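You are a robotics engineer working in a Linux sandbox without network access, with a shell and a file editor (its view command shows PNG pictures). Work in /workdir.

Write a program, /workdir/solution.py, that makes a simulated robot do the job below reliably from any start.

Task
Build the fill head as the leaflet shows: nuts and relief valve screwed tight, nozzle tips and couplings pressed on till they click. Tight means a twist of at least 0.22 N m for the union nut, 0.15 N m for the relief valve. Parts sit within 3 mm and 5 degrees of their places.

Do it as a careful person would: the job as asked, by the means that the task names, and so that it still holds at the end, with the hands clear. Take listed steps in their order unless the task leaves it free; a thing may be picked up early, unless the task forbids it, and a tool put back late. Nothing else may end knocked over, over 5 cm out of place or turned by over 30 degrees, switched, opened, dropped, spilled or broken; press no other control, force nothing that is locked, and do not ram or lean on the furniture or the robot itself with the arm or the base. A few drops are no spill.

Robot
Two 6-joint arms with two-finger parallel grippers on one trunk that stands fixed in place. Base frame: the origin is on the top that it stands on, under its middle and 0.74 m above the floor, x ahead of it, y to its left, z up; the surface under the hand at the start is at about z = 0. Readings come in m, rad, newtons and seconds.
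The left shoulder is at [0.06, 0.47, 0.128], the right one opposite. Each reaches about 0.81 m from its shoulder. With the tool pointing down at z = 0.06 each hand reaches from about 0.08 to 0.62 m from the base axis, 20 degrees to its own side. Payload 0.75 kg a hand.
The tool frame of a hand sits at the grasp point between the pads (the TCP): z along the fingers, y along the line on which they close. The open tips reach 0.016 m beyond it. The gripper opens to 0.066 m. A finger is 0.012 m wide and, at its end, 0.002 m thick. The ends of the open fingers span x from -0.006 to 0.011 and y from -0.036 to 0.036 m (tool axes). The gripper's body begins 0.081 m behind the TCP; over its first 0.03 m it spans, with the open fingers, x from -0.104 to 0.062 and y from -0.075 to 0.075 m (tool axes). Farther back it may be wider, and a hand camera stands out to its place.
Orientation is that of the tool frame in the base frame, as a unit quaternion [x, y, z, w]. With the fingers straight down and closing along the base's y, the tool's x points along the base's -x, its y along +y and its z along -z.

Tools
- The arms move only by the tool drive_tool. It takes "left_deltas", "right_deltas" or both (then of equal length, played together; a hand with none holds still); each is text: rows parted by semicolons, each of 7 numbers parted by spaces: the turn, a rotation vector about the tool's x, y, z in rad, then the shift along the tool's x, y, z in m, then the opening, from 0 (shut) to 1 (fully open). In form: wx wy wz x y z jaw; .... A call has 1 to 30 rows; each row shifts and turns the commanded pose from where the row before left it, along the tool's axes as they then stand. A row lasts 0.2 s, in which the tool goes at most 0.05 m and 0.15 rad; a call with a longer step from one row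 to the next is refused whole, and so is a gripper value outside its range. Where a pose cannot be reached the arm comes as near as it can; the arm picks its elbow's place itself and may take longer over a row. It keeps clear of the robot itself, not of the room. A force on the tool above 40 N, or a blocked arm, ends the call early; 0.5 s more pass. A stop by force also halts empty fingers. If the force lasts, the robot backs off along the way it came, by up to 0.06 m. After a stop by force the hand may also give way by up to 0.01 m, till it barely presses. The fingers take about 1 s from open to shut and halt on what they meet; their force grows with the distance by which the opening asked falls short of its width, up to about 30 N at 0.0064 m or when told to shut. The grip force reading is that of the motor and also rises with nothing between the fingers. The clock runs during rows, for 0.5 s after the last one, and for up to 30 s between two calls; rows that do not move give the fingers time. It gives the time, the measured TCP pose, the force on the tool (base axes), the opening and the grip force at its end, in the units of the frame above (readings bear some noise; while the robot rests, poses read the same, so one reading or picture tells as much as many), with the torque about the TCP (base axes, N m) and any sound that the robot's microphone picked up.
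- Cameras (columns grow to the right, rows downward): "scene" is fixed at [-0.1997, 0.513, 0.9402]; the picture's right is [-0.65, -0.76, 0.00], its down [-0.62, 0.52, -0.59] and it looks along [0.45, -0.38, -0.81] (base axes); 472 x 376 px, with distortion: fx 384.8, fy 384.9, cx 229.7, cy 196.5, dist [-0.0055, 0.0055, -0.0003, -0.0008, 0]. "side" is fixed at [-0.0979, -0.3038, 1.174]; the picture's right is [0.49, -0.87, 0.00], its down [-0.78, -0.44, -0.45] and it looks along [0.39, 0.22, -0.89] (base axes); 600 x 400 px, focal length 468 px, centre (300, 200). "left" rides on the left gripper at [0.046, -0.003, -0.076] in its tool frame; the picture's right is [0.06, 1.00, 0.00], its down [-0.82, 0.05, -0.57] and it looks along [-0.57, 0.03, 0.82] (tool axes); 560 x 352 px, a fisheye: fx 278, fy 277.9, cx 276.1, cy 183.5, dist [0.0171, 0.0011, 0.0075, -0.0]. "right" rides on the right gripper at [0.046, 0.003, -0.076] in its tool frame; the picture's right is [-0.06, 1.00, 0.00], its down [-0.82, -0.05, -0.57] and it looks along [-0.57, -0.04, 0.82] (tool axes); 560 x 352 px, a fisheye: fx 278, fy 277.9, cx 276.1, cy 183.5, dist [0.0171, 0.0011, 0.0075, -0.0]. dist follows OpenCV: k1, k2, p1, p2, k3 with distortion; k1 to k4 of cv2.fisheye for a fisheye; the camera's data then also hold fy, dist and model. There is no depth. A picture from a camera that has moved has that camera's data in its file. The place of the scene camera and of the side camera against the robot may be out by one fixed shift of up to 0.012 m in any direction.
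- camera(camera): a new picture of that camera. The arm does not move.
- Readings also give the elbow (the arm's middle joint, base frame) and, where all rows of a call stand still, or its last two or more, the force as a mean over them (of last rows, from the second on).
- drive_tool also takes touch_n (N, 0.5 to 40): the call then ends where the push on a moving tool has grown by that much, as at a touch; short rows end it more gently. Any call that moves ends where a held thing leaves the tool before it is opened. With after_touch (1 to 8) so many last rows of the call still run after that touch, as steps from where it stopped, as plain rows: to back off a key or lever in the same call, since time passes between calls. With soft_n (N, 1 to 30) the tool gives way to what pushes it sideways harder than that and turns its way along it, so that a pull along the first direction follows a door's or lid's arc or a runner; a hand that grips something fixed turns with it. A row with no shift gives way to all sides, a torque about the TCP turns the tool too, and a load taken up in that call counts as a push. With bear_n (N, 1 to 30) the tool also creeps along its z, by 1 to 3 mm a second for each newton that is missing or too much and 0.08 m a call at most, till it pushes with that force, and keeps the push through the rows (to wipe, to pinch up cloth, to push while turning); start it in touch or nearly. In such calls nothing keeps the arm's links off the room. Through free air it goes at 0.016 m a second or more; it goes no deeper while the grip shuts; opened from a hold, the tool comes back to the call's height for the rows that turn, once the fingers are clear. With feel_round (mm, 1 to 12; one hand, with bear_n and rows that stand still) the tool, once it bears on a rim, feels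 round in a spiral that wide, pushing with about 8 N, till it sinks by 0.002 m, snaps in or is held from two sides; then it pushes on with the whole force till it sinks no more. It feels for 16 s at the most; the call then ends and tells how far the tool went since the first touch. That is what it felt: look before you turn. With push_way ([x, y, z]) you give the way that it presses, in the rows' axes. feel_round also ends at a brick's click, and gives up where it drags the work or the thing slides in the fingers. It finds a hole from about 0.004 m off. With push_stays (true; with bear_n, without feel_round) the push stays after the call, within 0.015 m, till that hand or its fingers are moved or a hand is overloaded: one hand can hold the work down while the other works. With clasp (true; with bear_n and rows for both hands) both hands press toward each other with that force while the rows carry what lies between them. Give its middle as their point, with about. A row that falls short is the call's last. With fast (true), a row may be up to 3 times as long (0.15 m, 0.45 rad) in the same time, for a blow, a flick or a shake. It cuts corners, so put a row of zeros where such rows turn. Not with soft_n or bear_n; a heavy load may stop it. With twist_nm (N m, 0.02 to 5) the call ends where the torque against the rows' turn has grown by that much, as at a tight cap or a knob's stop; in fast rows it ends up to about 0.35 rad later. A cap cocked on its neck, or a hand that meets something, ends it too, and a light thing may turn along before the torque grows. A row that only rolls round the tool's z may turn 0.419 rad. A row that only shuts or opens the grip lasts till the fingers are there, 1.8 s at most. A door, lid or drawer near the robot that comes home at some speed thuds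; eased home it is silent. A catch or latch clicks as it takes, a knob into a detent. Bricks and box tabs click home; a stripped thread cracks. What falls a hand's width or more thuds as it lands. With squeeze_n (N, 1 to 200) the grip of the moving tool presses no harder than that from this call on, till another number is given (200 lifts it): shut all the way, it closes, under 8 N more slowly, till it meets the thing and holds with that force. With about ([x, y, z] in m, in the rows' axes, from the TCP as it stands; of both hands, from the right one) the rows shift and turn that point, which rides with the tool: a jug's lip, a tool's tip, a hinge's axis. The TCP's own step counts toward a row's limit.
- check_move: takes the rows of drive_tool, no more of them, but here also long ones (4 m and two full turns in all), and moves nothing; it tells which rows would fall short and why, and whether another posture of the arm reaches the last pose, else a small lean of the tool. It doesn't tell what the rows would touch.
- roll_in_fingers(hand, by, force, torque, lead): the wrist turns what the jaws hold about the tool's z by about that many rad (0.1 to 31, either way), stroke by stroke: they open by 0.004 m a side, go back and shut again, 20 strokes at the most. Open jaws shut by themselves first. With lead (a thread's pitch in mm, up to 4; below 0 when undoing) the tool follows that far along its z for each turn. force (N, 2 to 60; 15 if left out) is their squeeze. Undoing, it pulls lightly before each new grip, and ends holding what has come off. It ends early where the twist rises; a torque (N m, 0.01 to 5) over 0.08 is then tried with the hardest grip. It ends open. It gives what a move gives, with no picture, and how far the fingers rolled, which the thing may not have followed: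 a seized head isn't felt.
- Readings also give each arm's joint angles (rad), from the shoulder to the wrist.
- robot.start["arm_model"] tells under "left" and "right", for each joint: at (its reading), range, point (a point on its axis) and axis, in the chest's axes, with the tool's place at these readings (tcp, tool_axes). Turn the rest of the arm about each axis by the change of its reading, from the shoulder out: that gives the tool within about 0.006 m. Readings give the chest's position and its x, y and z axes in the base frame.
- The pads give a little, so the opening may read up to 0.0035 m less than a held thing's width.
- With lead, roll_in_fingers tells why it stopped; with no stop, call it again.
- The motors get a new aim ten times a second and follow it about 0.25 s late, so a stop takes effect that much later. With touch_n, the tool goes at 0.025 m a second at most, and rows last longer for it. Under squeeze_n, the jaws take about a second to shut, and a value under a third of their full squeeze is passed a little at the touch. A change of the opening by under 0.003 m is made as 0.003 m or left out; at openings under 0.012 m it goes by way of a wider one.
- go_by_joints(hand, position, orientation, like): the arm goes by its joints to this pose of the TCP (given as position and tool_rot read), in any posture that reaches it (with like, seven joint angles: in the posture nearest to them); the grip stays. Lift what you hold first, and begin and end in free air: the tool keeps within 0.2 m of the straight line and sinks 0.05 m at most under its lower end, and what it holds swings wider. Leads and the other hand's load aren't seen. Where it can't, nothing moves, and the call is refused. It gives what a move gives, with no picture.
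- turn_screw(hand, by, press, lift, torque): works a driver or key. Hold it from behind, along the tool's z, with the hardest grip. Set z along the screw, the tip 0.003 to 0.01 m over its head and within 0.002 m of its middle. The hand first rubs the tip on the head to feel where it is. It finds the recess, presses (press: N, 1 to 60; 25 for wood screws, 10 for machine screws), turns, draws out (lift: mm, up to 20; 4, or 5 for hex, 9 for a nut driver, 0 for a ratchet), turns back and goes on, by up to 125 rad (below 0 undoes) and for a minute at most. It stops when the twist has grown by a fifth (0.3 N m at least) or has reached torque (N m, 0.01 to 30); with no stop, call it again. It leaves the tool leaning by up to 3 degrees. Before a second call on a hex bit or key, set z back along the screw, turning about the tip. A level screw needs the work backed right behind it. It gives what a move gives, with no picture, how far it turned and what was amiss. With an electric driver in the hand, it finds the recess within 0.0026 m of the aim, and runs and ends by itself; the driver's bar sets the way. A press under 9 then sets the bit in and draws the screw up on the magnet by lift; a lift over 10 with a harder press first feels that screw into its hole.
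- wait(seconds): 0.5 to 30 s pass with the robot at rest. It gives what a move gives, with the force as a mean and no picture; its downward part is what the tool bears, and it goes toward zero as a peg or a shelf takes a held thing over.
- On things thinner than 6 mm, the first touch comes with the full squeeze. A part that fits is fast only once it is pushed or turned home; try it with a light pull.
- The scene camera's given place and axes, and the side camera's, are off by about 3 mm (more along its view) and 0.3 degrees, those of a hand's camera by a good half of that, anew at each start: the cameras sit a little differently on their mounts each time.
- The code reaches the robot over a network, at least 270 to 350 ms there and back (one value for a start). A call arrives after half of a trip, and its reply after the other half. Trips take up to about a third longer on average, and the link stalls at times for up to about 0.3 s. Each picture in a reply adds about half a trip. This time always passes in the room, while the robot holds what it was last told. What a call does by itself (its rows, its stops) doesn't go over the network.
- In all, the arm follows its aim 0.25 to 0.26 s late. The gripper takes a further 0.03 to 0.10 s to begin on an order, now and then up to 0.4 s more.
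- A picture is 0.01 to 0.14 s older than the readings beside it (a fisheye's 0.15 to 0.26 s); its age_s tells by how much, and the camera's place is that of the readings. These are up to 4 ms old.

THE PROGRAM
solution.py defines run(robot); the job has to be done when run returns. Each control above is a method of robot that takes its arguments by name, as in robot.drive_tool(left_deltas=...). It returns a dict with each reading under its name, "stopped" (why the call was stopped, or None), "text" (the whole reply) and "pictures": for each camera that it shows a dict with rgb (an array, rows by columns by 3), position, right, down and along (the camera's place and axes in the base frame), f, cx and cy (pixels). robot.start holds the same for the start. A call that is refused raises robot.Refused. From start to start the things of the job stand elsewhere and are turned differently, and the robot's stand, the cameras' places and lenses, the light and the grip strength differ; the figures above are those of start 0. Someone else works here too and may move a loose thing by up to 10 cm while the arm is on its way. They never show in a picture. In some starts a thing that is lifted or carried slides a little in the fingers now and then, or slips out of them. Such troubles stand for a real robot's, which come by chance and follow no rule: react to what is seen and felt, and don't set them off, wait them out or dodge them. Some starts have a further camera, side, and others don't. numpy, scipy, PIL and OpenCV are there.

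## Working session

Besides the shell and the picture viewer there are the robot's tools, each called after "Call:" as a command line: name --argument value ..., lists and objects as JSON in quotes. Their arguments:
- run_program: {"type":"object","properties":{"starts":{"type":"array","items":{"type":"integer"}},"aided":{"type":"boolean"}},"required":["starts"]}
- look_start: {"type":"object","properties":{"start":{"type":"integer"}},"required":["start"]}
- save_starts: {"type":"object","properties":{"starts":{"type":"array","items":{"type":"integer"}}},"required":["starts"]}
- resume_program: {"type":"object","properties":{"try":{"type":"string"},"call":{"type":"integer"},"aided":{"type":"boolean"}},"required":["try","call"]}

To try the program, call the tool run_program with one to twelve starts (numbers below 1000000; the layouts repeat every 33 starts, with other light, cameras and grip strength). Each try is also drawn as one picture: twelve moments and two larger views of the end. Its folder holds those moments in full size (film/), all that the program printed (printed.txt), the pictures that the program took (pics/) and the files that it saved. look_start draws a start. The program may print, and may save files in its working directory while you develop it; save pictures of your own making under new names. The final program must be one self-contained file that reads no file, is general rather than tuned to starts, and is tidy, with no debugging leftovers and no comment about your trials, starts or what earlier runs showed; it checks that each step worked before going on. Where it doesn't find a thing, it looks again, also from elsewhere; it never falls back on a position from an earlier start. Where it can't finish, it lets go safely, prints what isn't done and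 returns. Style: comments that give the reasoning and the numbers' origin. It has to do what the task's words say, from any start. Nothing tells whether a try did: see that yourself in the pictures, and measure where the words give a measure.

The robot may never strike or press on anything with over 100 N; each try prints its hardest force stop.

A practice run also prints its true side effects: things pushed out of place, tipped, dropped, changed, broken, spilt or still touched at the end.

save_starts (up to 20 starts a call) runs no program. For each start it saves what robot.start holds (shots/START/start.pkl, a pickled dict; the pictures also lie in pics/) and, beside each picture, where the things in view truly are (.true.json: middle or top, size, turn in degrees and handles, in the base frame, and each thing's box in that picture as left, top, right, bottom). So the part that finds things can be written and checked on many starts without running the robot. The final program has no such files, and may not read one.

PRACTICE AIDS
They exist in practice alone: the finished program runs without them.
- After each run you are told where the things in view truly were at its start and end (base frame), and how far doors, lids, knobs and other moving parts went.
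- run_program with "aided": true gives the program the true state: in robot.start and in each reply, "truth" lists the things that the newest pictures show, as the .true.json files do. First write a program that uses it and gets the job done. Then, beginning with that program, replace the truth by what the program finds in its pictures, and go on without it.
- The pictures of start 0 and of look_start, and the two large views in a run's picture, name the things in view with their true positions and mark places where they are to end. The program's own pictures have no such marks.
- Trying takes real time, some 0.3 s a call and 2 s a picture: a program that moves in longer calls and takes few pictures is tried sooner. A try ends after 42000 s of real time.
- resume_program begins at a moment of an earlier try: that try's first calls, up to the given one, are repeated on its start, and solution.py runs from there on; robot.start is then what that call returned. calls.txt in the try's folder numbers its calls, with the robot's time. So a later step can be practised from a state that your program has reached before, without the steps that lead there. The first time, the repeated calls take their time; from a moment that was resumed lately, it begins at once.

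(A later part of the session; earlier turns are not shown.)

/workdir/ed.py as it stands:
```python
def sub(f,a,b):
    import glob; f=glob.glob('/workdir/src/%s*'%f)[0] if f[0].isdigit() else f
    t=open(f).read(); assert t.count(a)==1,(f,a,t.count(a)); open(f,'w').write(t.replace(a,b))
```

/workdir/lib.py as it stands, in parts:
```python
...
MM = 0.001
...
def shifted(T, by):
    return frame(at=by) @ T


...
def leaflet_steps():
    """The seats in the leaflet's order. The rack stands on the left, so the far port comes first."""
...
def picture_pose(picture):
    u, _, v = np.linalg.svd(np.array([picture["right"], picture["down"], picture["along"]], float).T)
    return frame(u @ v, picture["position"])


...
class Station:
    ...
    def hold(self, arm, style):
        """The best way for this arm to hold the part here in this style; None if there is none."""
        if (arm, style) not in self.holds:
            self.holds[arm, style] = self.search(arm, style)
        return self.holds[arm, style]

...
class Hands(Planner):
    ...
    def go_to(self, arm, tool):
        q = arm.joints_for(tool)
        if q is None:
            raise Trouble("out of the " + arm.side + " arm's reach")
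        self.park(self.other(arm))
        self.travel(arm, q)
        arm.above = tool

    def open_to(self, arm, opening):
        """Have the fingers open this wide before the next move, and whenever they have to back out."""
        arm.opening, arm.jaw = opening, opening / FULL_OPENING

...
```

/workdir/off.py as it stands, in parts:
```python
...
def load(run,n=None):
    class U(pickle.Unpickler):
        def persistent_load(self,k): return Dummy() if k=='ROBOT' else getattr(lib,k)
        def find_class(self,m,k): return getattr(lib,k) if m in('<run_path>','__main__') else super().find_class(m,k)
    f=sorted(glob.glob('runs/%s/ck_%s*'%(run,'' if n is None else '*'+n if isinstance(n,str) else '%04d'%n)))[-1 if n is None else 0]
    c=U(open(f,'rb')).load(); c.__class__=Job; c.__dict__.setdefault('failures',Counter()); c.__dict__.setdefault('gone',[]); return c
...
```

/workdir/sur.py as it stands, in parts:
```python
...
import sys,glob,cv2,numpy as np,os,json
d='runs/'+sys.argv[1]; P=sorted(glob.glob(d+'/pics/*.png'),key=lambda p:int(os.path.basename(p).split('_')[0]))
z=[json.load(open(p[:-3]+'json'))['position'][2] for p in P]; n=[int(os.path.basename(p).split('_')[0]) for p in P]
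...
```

View /workdir/runs/063_start95/film.png

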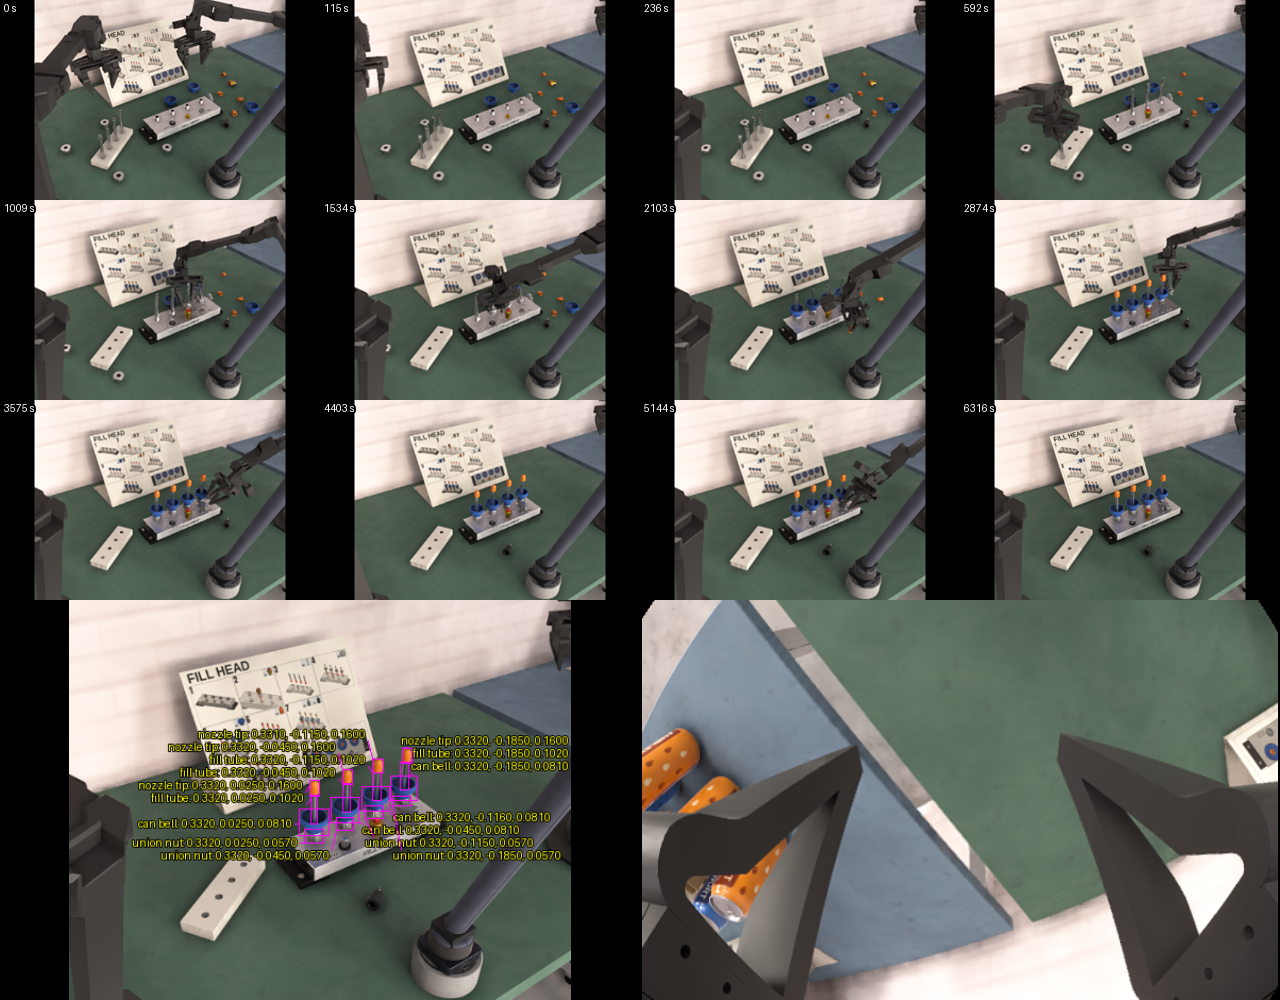

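```bash
cd /workdir && cat > near.py <<'E'
# near.py RUN_START first last: the close (low) pictures between two calls
import sys,glob,cv2,numpy as np,os,json
d='runs/'+sys.argv[1]; num=lambda p:int(os.path.basename(p).split('_')[0]); P=sorted(glob.glob(d+'/pics/*.png'),key=num)
P=[p for p in P if int(sys.argv[2])<=num(p)<=int(sys.argv[3]) and json.load(open(p[:-3]+'json'))['position'][2]<0.26]
ims=[]
for p in P[:16]:
    im=cv2.imread(p); cv2.putText(im,os.path.basename(p),(5,345),0,.6,(0,255,255),2); ims.append(im)
print([num(p) for p in P]); ims+=[0*ims[0]]*(-len(ims)%3)
cv2.imwrite('v/m.png',np.vstack([np.hstack(ims[i:i+3]) for i in range(0,len(ims),3)]))
E
python near.py 063_start95 1515 3000
```

```text
[1516, 1518, 1536, 1540, 1542, 1773, 1926, 2011, 2017, 2019, 2025, 2180, 2416]
```

View /workdir/v/m.png

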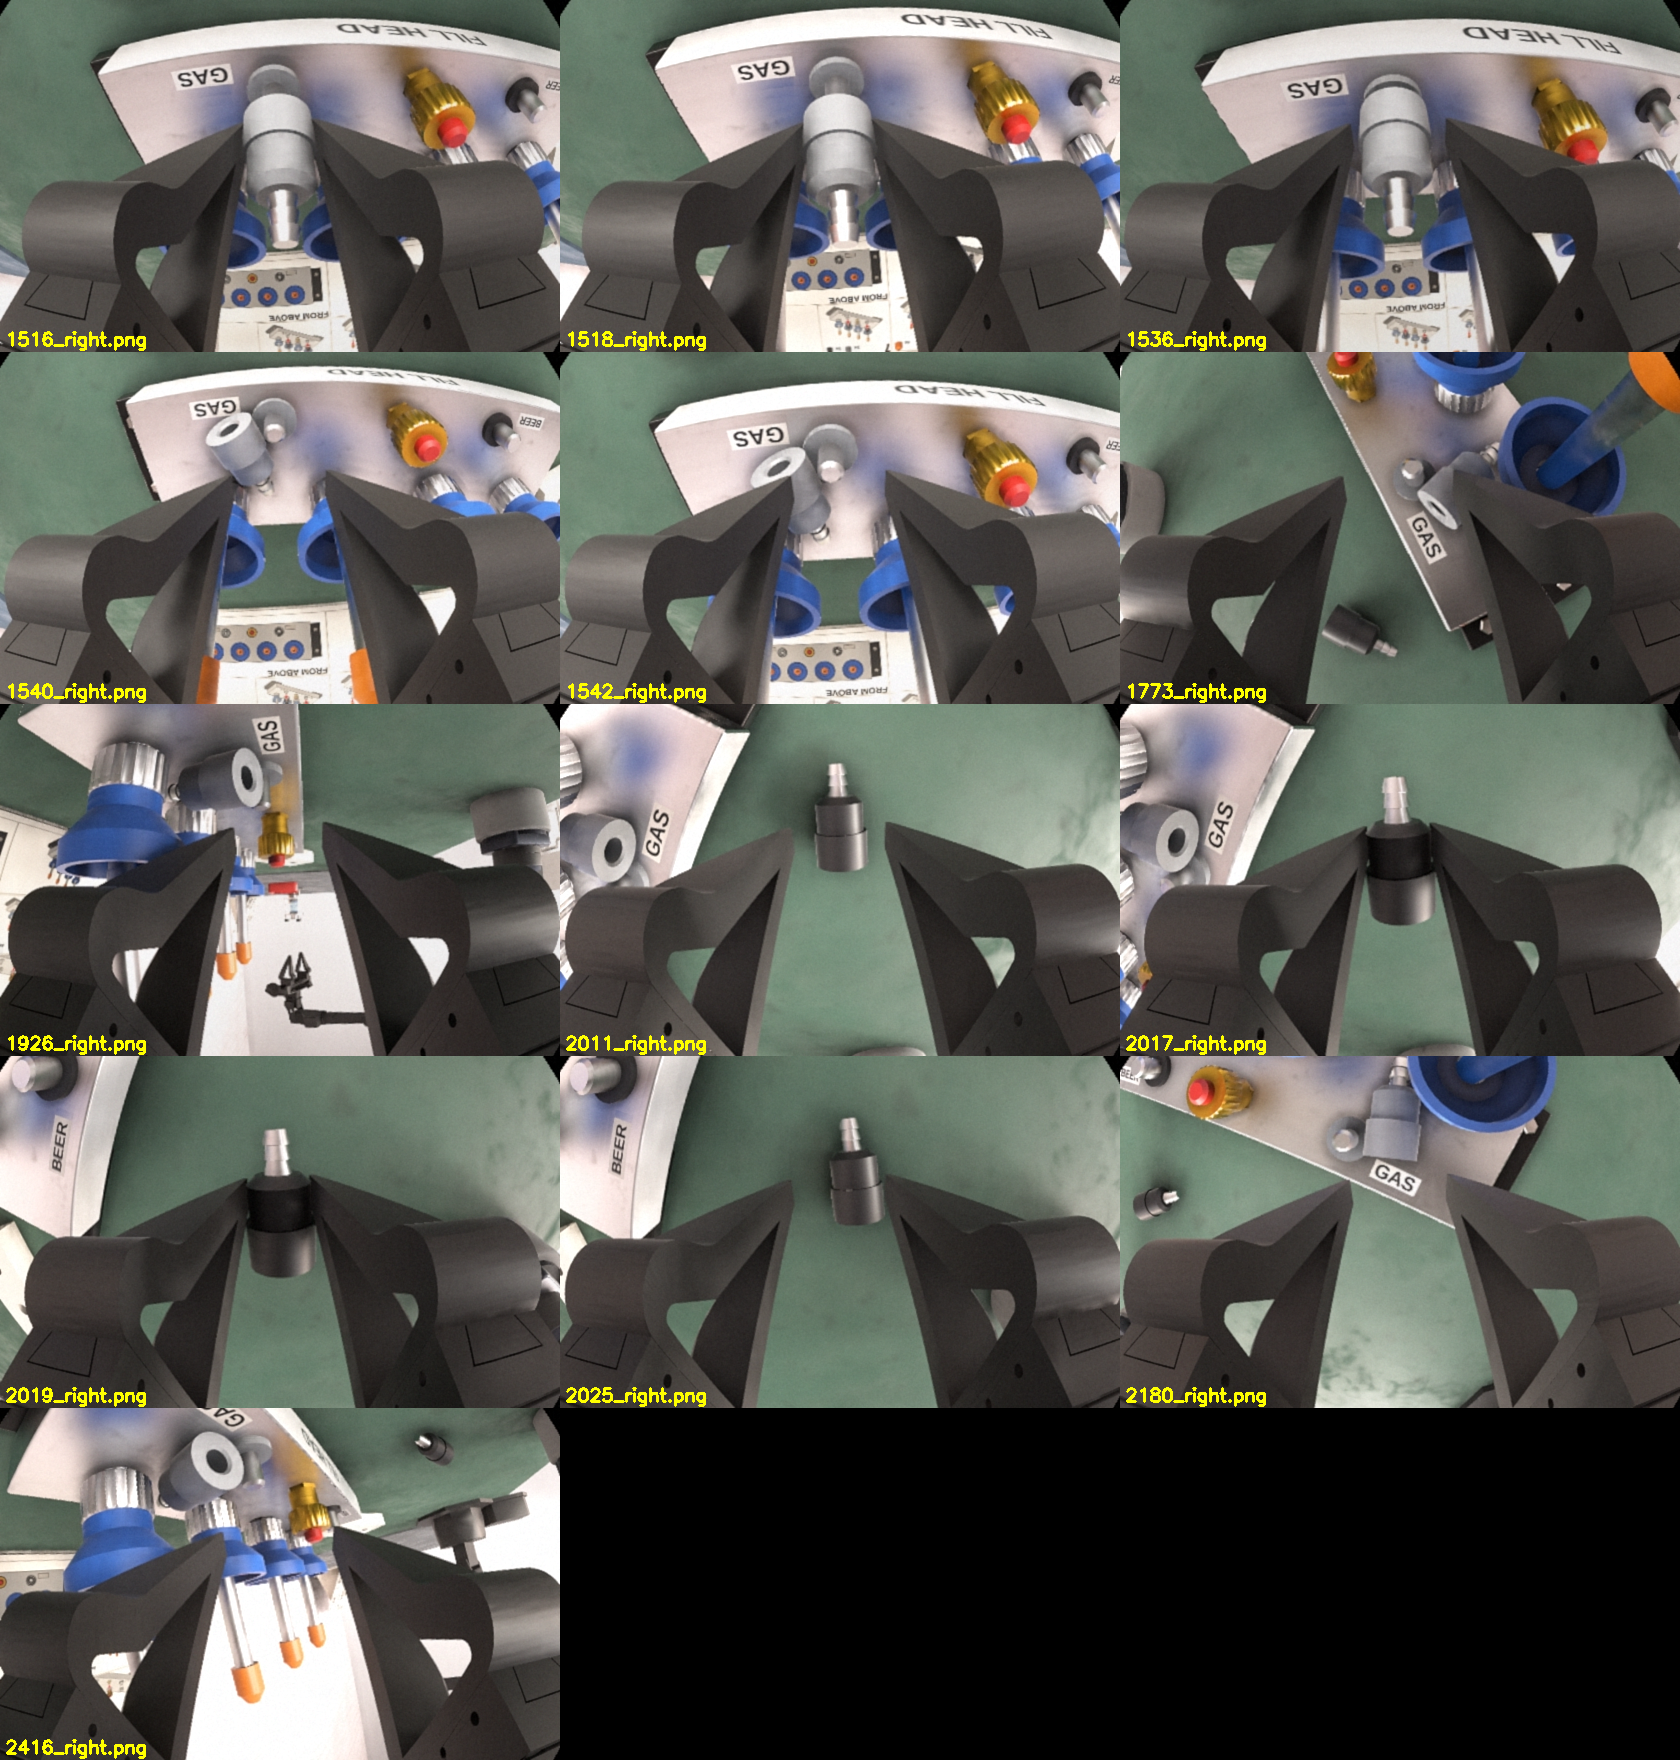

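```bash
cd /workdir; sed -n 1534,1548p runs/063_start95/calls.txt; python - <<'E' 2>/dev/null
from lib import *
for s in leaflet_steps()[13::4]:
    k=s.kind; tips=k.waist-6*MM+s.entry+15*MM; h=tips-s.rest
    print(s.name,'fingertips at %.1f mm on the unclicked part, its width there %.1f mm; 3 mm lower %.1f'%(h/MM,*(2*np.interp([h,h-3*MM],*k.profile.T[::-1])/MM)))
E
cat > e30.py <<'E'
from ed import sub
sub('65', '''        self.open_to(arm, 12 * MM)
        self.go_to(arm, shifted(near, 15 * MM * Z))
''', '''        self.open_to(arm, hold.opening)
        self.go_to(arm, shifted(near, 15 * MM * Z))
        # The fingers are drawn together only up here: lower down they would pinch the part.
        self.open_to(arm, 12 * MM)
''')
E
python e30.py; sed -n 100,129p x_dev.py
```

```text
1534 3157.4 s drive_tool
1535 3157.7 s camera
1536 3162.2 s drive_tool
1537 3162.5 s camera
1538 3165.2 s drive_tool
1539 3165.4 s camera
1540 3170.3 s drive_tool
1541 3170.6 s camera
1542 3175.0 s drive_tool
1543 3175.3 s camera
1544 3178.5 s drive_tool
1545 3201.1 s drive_tool
1546 3201.4 s camera
1547 3206.2 s drive_tool
1548 3206.5 s camera
nozzle tip 4 fingertips at 22.5 mm on the unclicked part, its width there 10.1 mm; 3 mm lower 14.4
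grey coupling on GAS fingertips at 29.5 mm on the unclicked part, its width there 21.9 mm; 3 mm lower 21.9
    tr('WAY', seat.name, np.round(part.middle() * 1e3), 'NONE' if not way else ' > '.join('%s%s(%.1f+%.1f)' % (l.take.arm.side[0], lean_of(l.take), l.take.cost, l.give.cost) for l in way))
def show_swing(c, s, seat): tr('SWING', s.arm.side, 'lean %.0f' % np.degrees(np.arctan2(s.grip[0, 2], -s.grip[2, 2])), np.degrees([s.first, s.last, s.entry]))
def step_done(c, r, seat):
    tr('DONE', seat.name, stamp(c)); checkpoint(c, seat.name); dump(c)
wrap_method(Job, 'take_stock', after=show_stock)
wrap_method(Job, 'way', after=show_way)
wrap_method(Job, 'removal', after=lambda c, r, p, at: tr('WAY removal', p.shape.name, np.round(p.middle() * 1e3), r and (r.take.arm.side, lean_of(r.take), '%.1f' % r.take.cost, np.round(r.goal.pose[:2, 3] * 1e3))))
wrap_method(Arm, 'allows', after=lambda a, r, path: tr('    ask', r, '%.0f' % (min(map(a.berth, path)) * 1e3)))
wrap_method(Job, 'swing', after=show_swing)
wrap_method(Job, 'step', after=step_done)
wrap_method(Job, 'get_ready', after=lambda c, r: (checkpoint(c, 'survey'), dump(c)))
wrap_method(Job, 'recover', before=lambda c, seat: checkpoint(c, 'trouble'))
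wrap_method(Job, 'push', after=lambda c, r, *a: tr('PUSH clicked', c.clicked()))
wrap_method(Job, 'inspect', after=lambda c, r, *a: tr('INSPECT', r))
wrap_method(Job, 'sink', after=lambda c, r, hold, h, *a: tr('SINK', hold.arm.held.shape.name, '%.1f of %.1f F%.0f' % (c.height(hold) * 1e3, h * 1e3, hold.arm.thrust)))
wrap_method(Job, 'straighten', before=lambda c, *a: tr('STRAIGHTEN'))
JOBS = []
wrap_method(Job, '__init__', after=lambda c, r, robot: JOBS.append(c))
_trouble = Trouble.__init__
def _logged_trouble(self, text):
    import sys; f = sys._getframe(1); names = []
    while f and len(names) < 9:
        if f.f_code.co_name not in ('g', '_logged_send', '_logged_gauge'): names.append(f.f_code.co_name)
        f = f.f_back
    _trouble(self, text); tr('TROUBLE', text, '<', ' '.join(names[:5]))
Trouble.__init__ = _logged_trouble
_run = run
def run(robot):
    try: _run(Proxy(robot))
    finally: dump(JOBS[0])
```

Call:
save_starts --starts '[95]'

```text
shots/95: start.pkl, pics/000_scene.true.json, pics/000_right.true.json, pics/000_left.true.json, pics/000_side.true.json
```

View /workdir/v/end063.png

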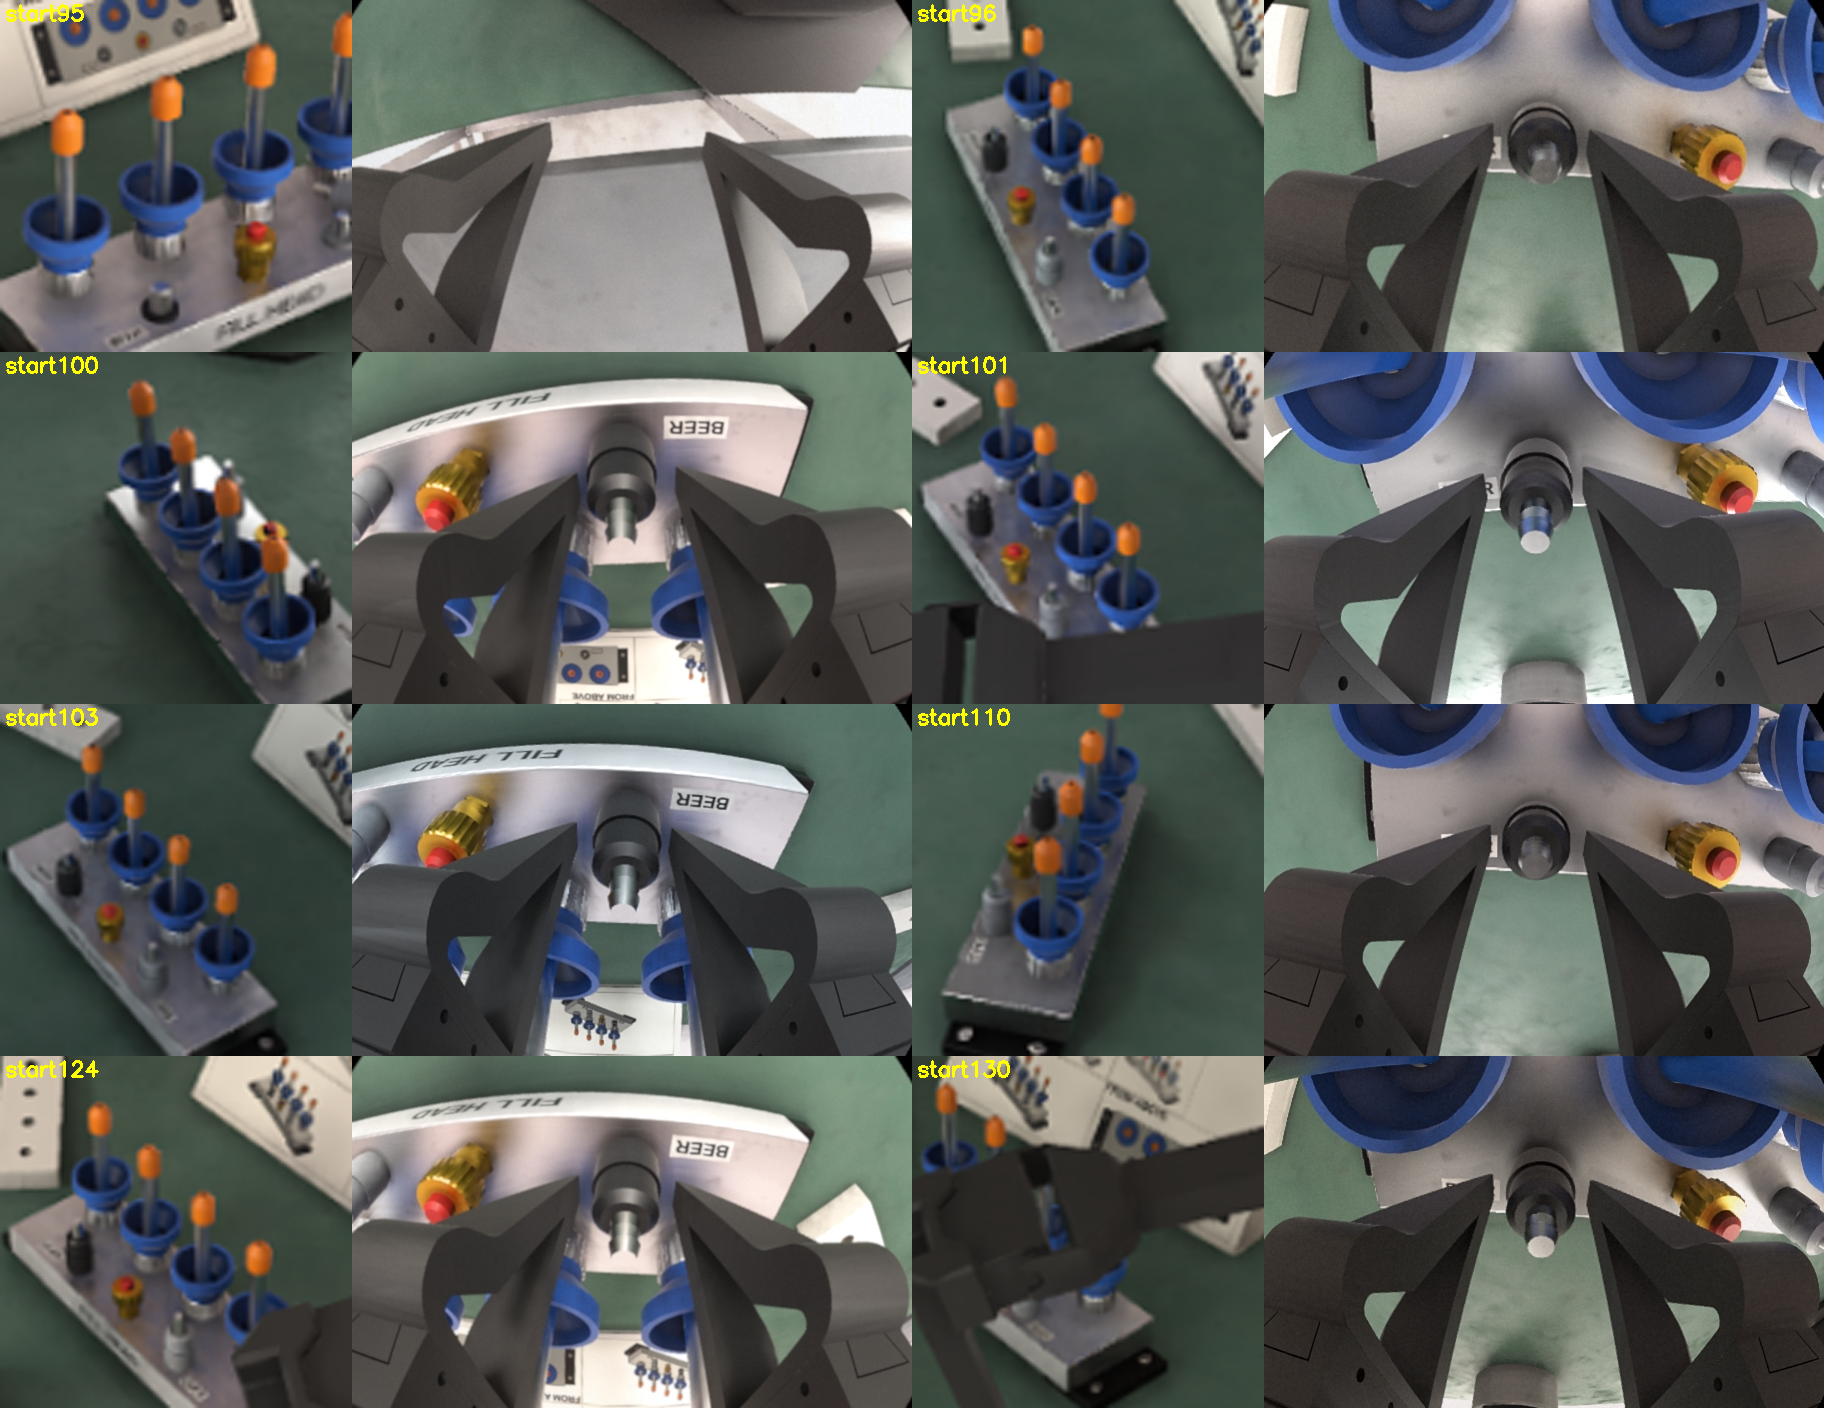

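```bash
cd /workdir && ls src && wc -l src/*.py && cat e30.py && cat build.sh
```

```text
10_geometry.py
20_shapes.py
25_things.py
30_camera.py
35_plan.py
40_arm.py
45_space.py
50_cell.py
55_grasps.py
58_ways.py
60_hands.py
65_fitting.py
70_job.py
   109 src/10_geometry.py
   127 src/20_shapes.py
   251 src/25_things.py
   201 src/30_camera.py
   230 src/35_plan.py
   306 src/40_arm.py
    91 src/45_space.py
   250 src/50_cell.py
   154 src/55_grasps.py
    99 src/58_ways.py
   189 src/60_hands.py
   196 src/65_fitting.py
   142 src/70_job.py
  2345 total
from ed import sub
sub('65', '''        self.open_to(arm, 12 * MM)
        self.go_to(arm, shifted(near, 15 * MM * Z))
''', '''        self.open_to(arm, hold.opening)
        self.go_to(arm, shifted(near, 15 * MM * Z))
        # The fingers are drawn together only up here: lower down they would pinch the part.
        self.open_to(arm, 12 * MM)
''')
#!/bin/bash
# usage: build.sh [experiment.py]  -> solution.py (src + experiment) and lib.py (src only)
cd /workdir
python - "$@" <<'PY'
import glob,sys
t="\n\n".join(open(f).read().strip("\n")+"\n" for f in sorted(glob.glob("src/*.py")))
open("lib.py","w").write(t)
for f in sys.argv[1:]: t+="\n\n"+open(f).read()
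open("solution.py","w").write(t)
PY
python -m py_compile solution.py
```

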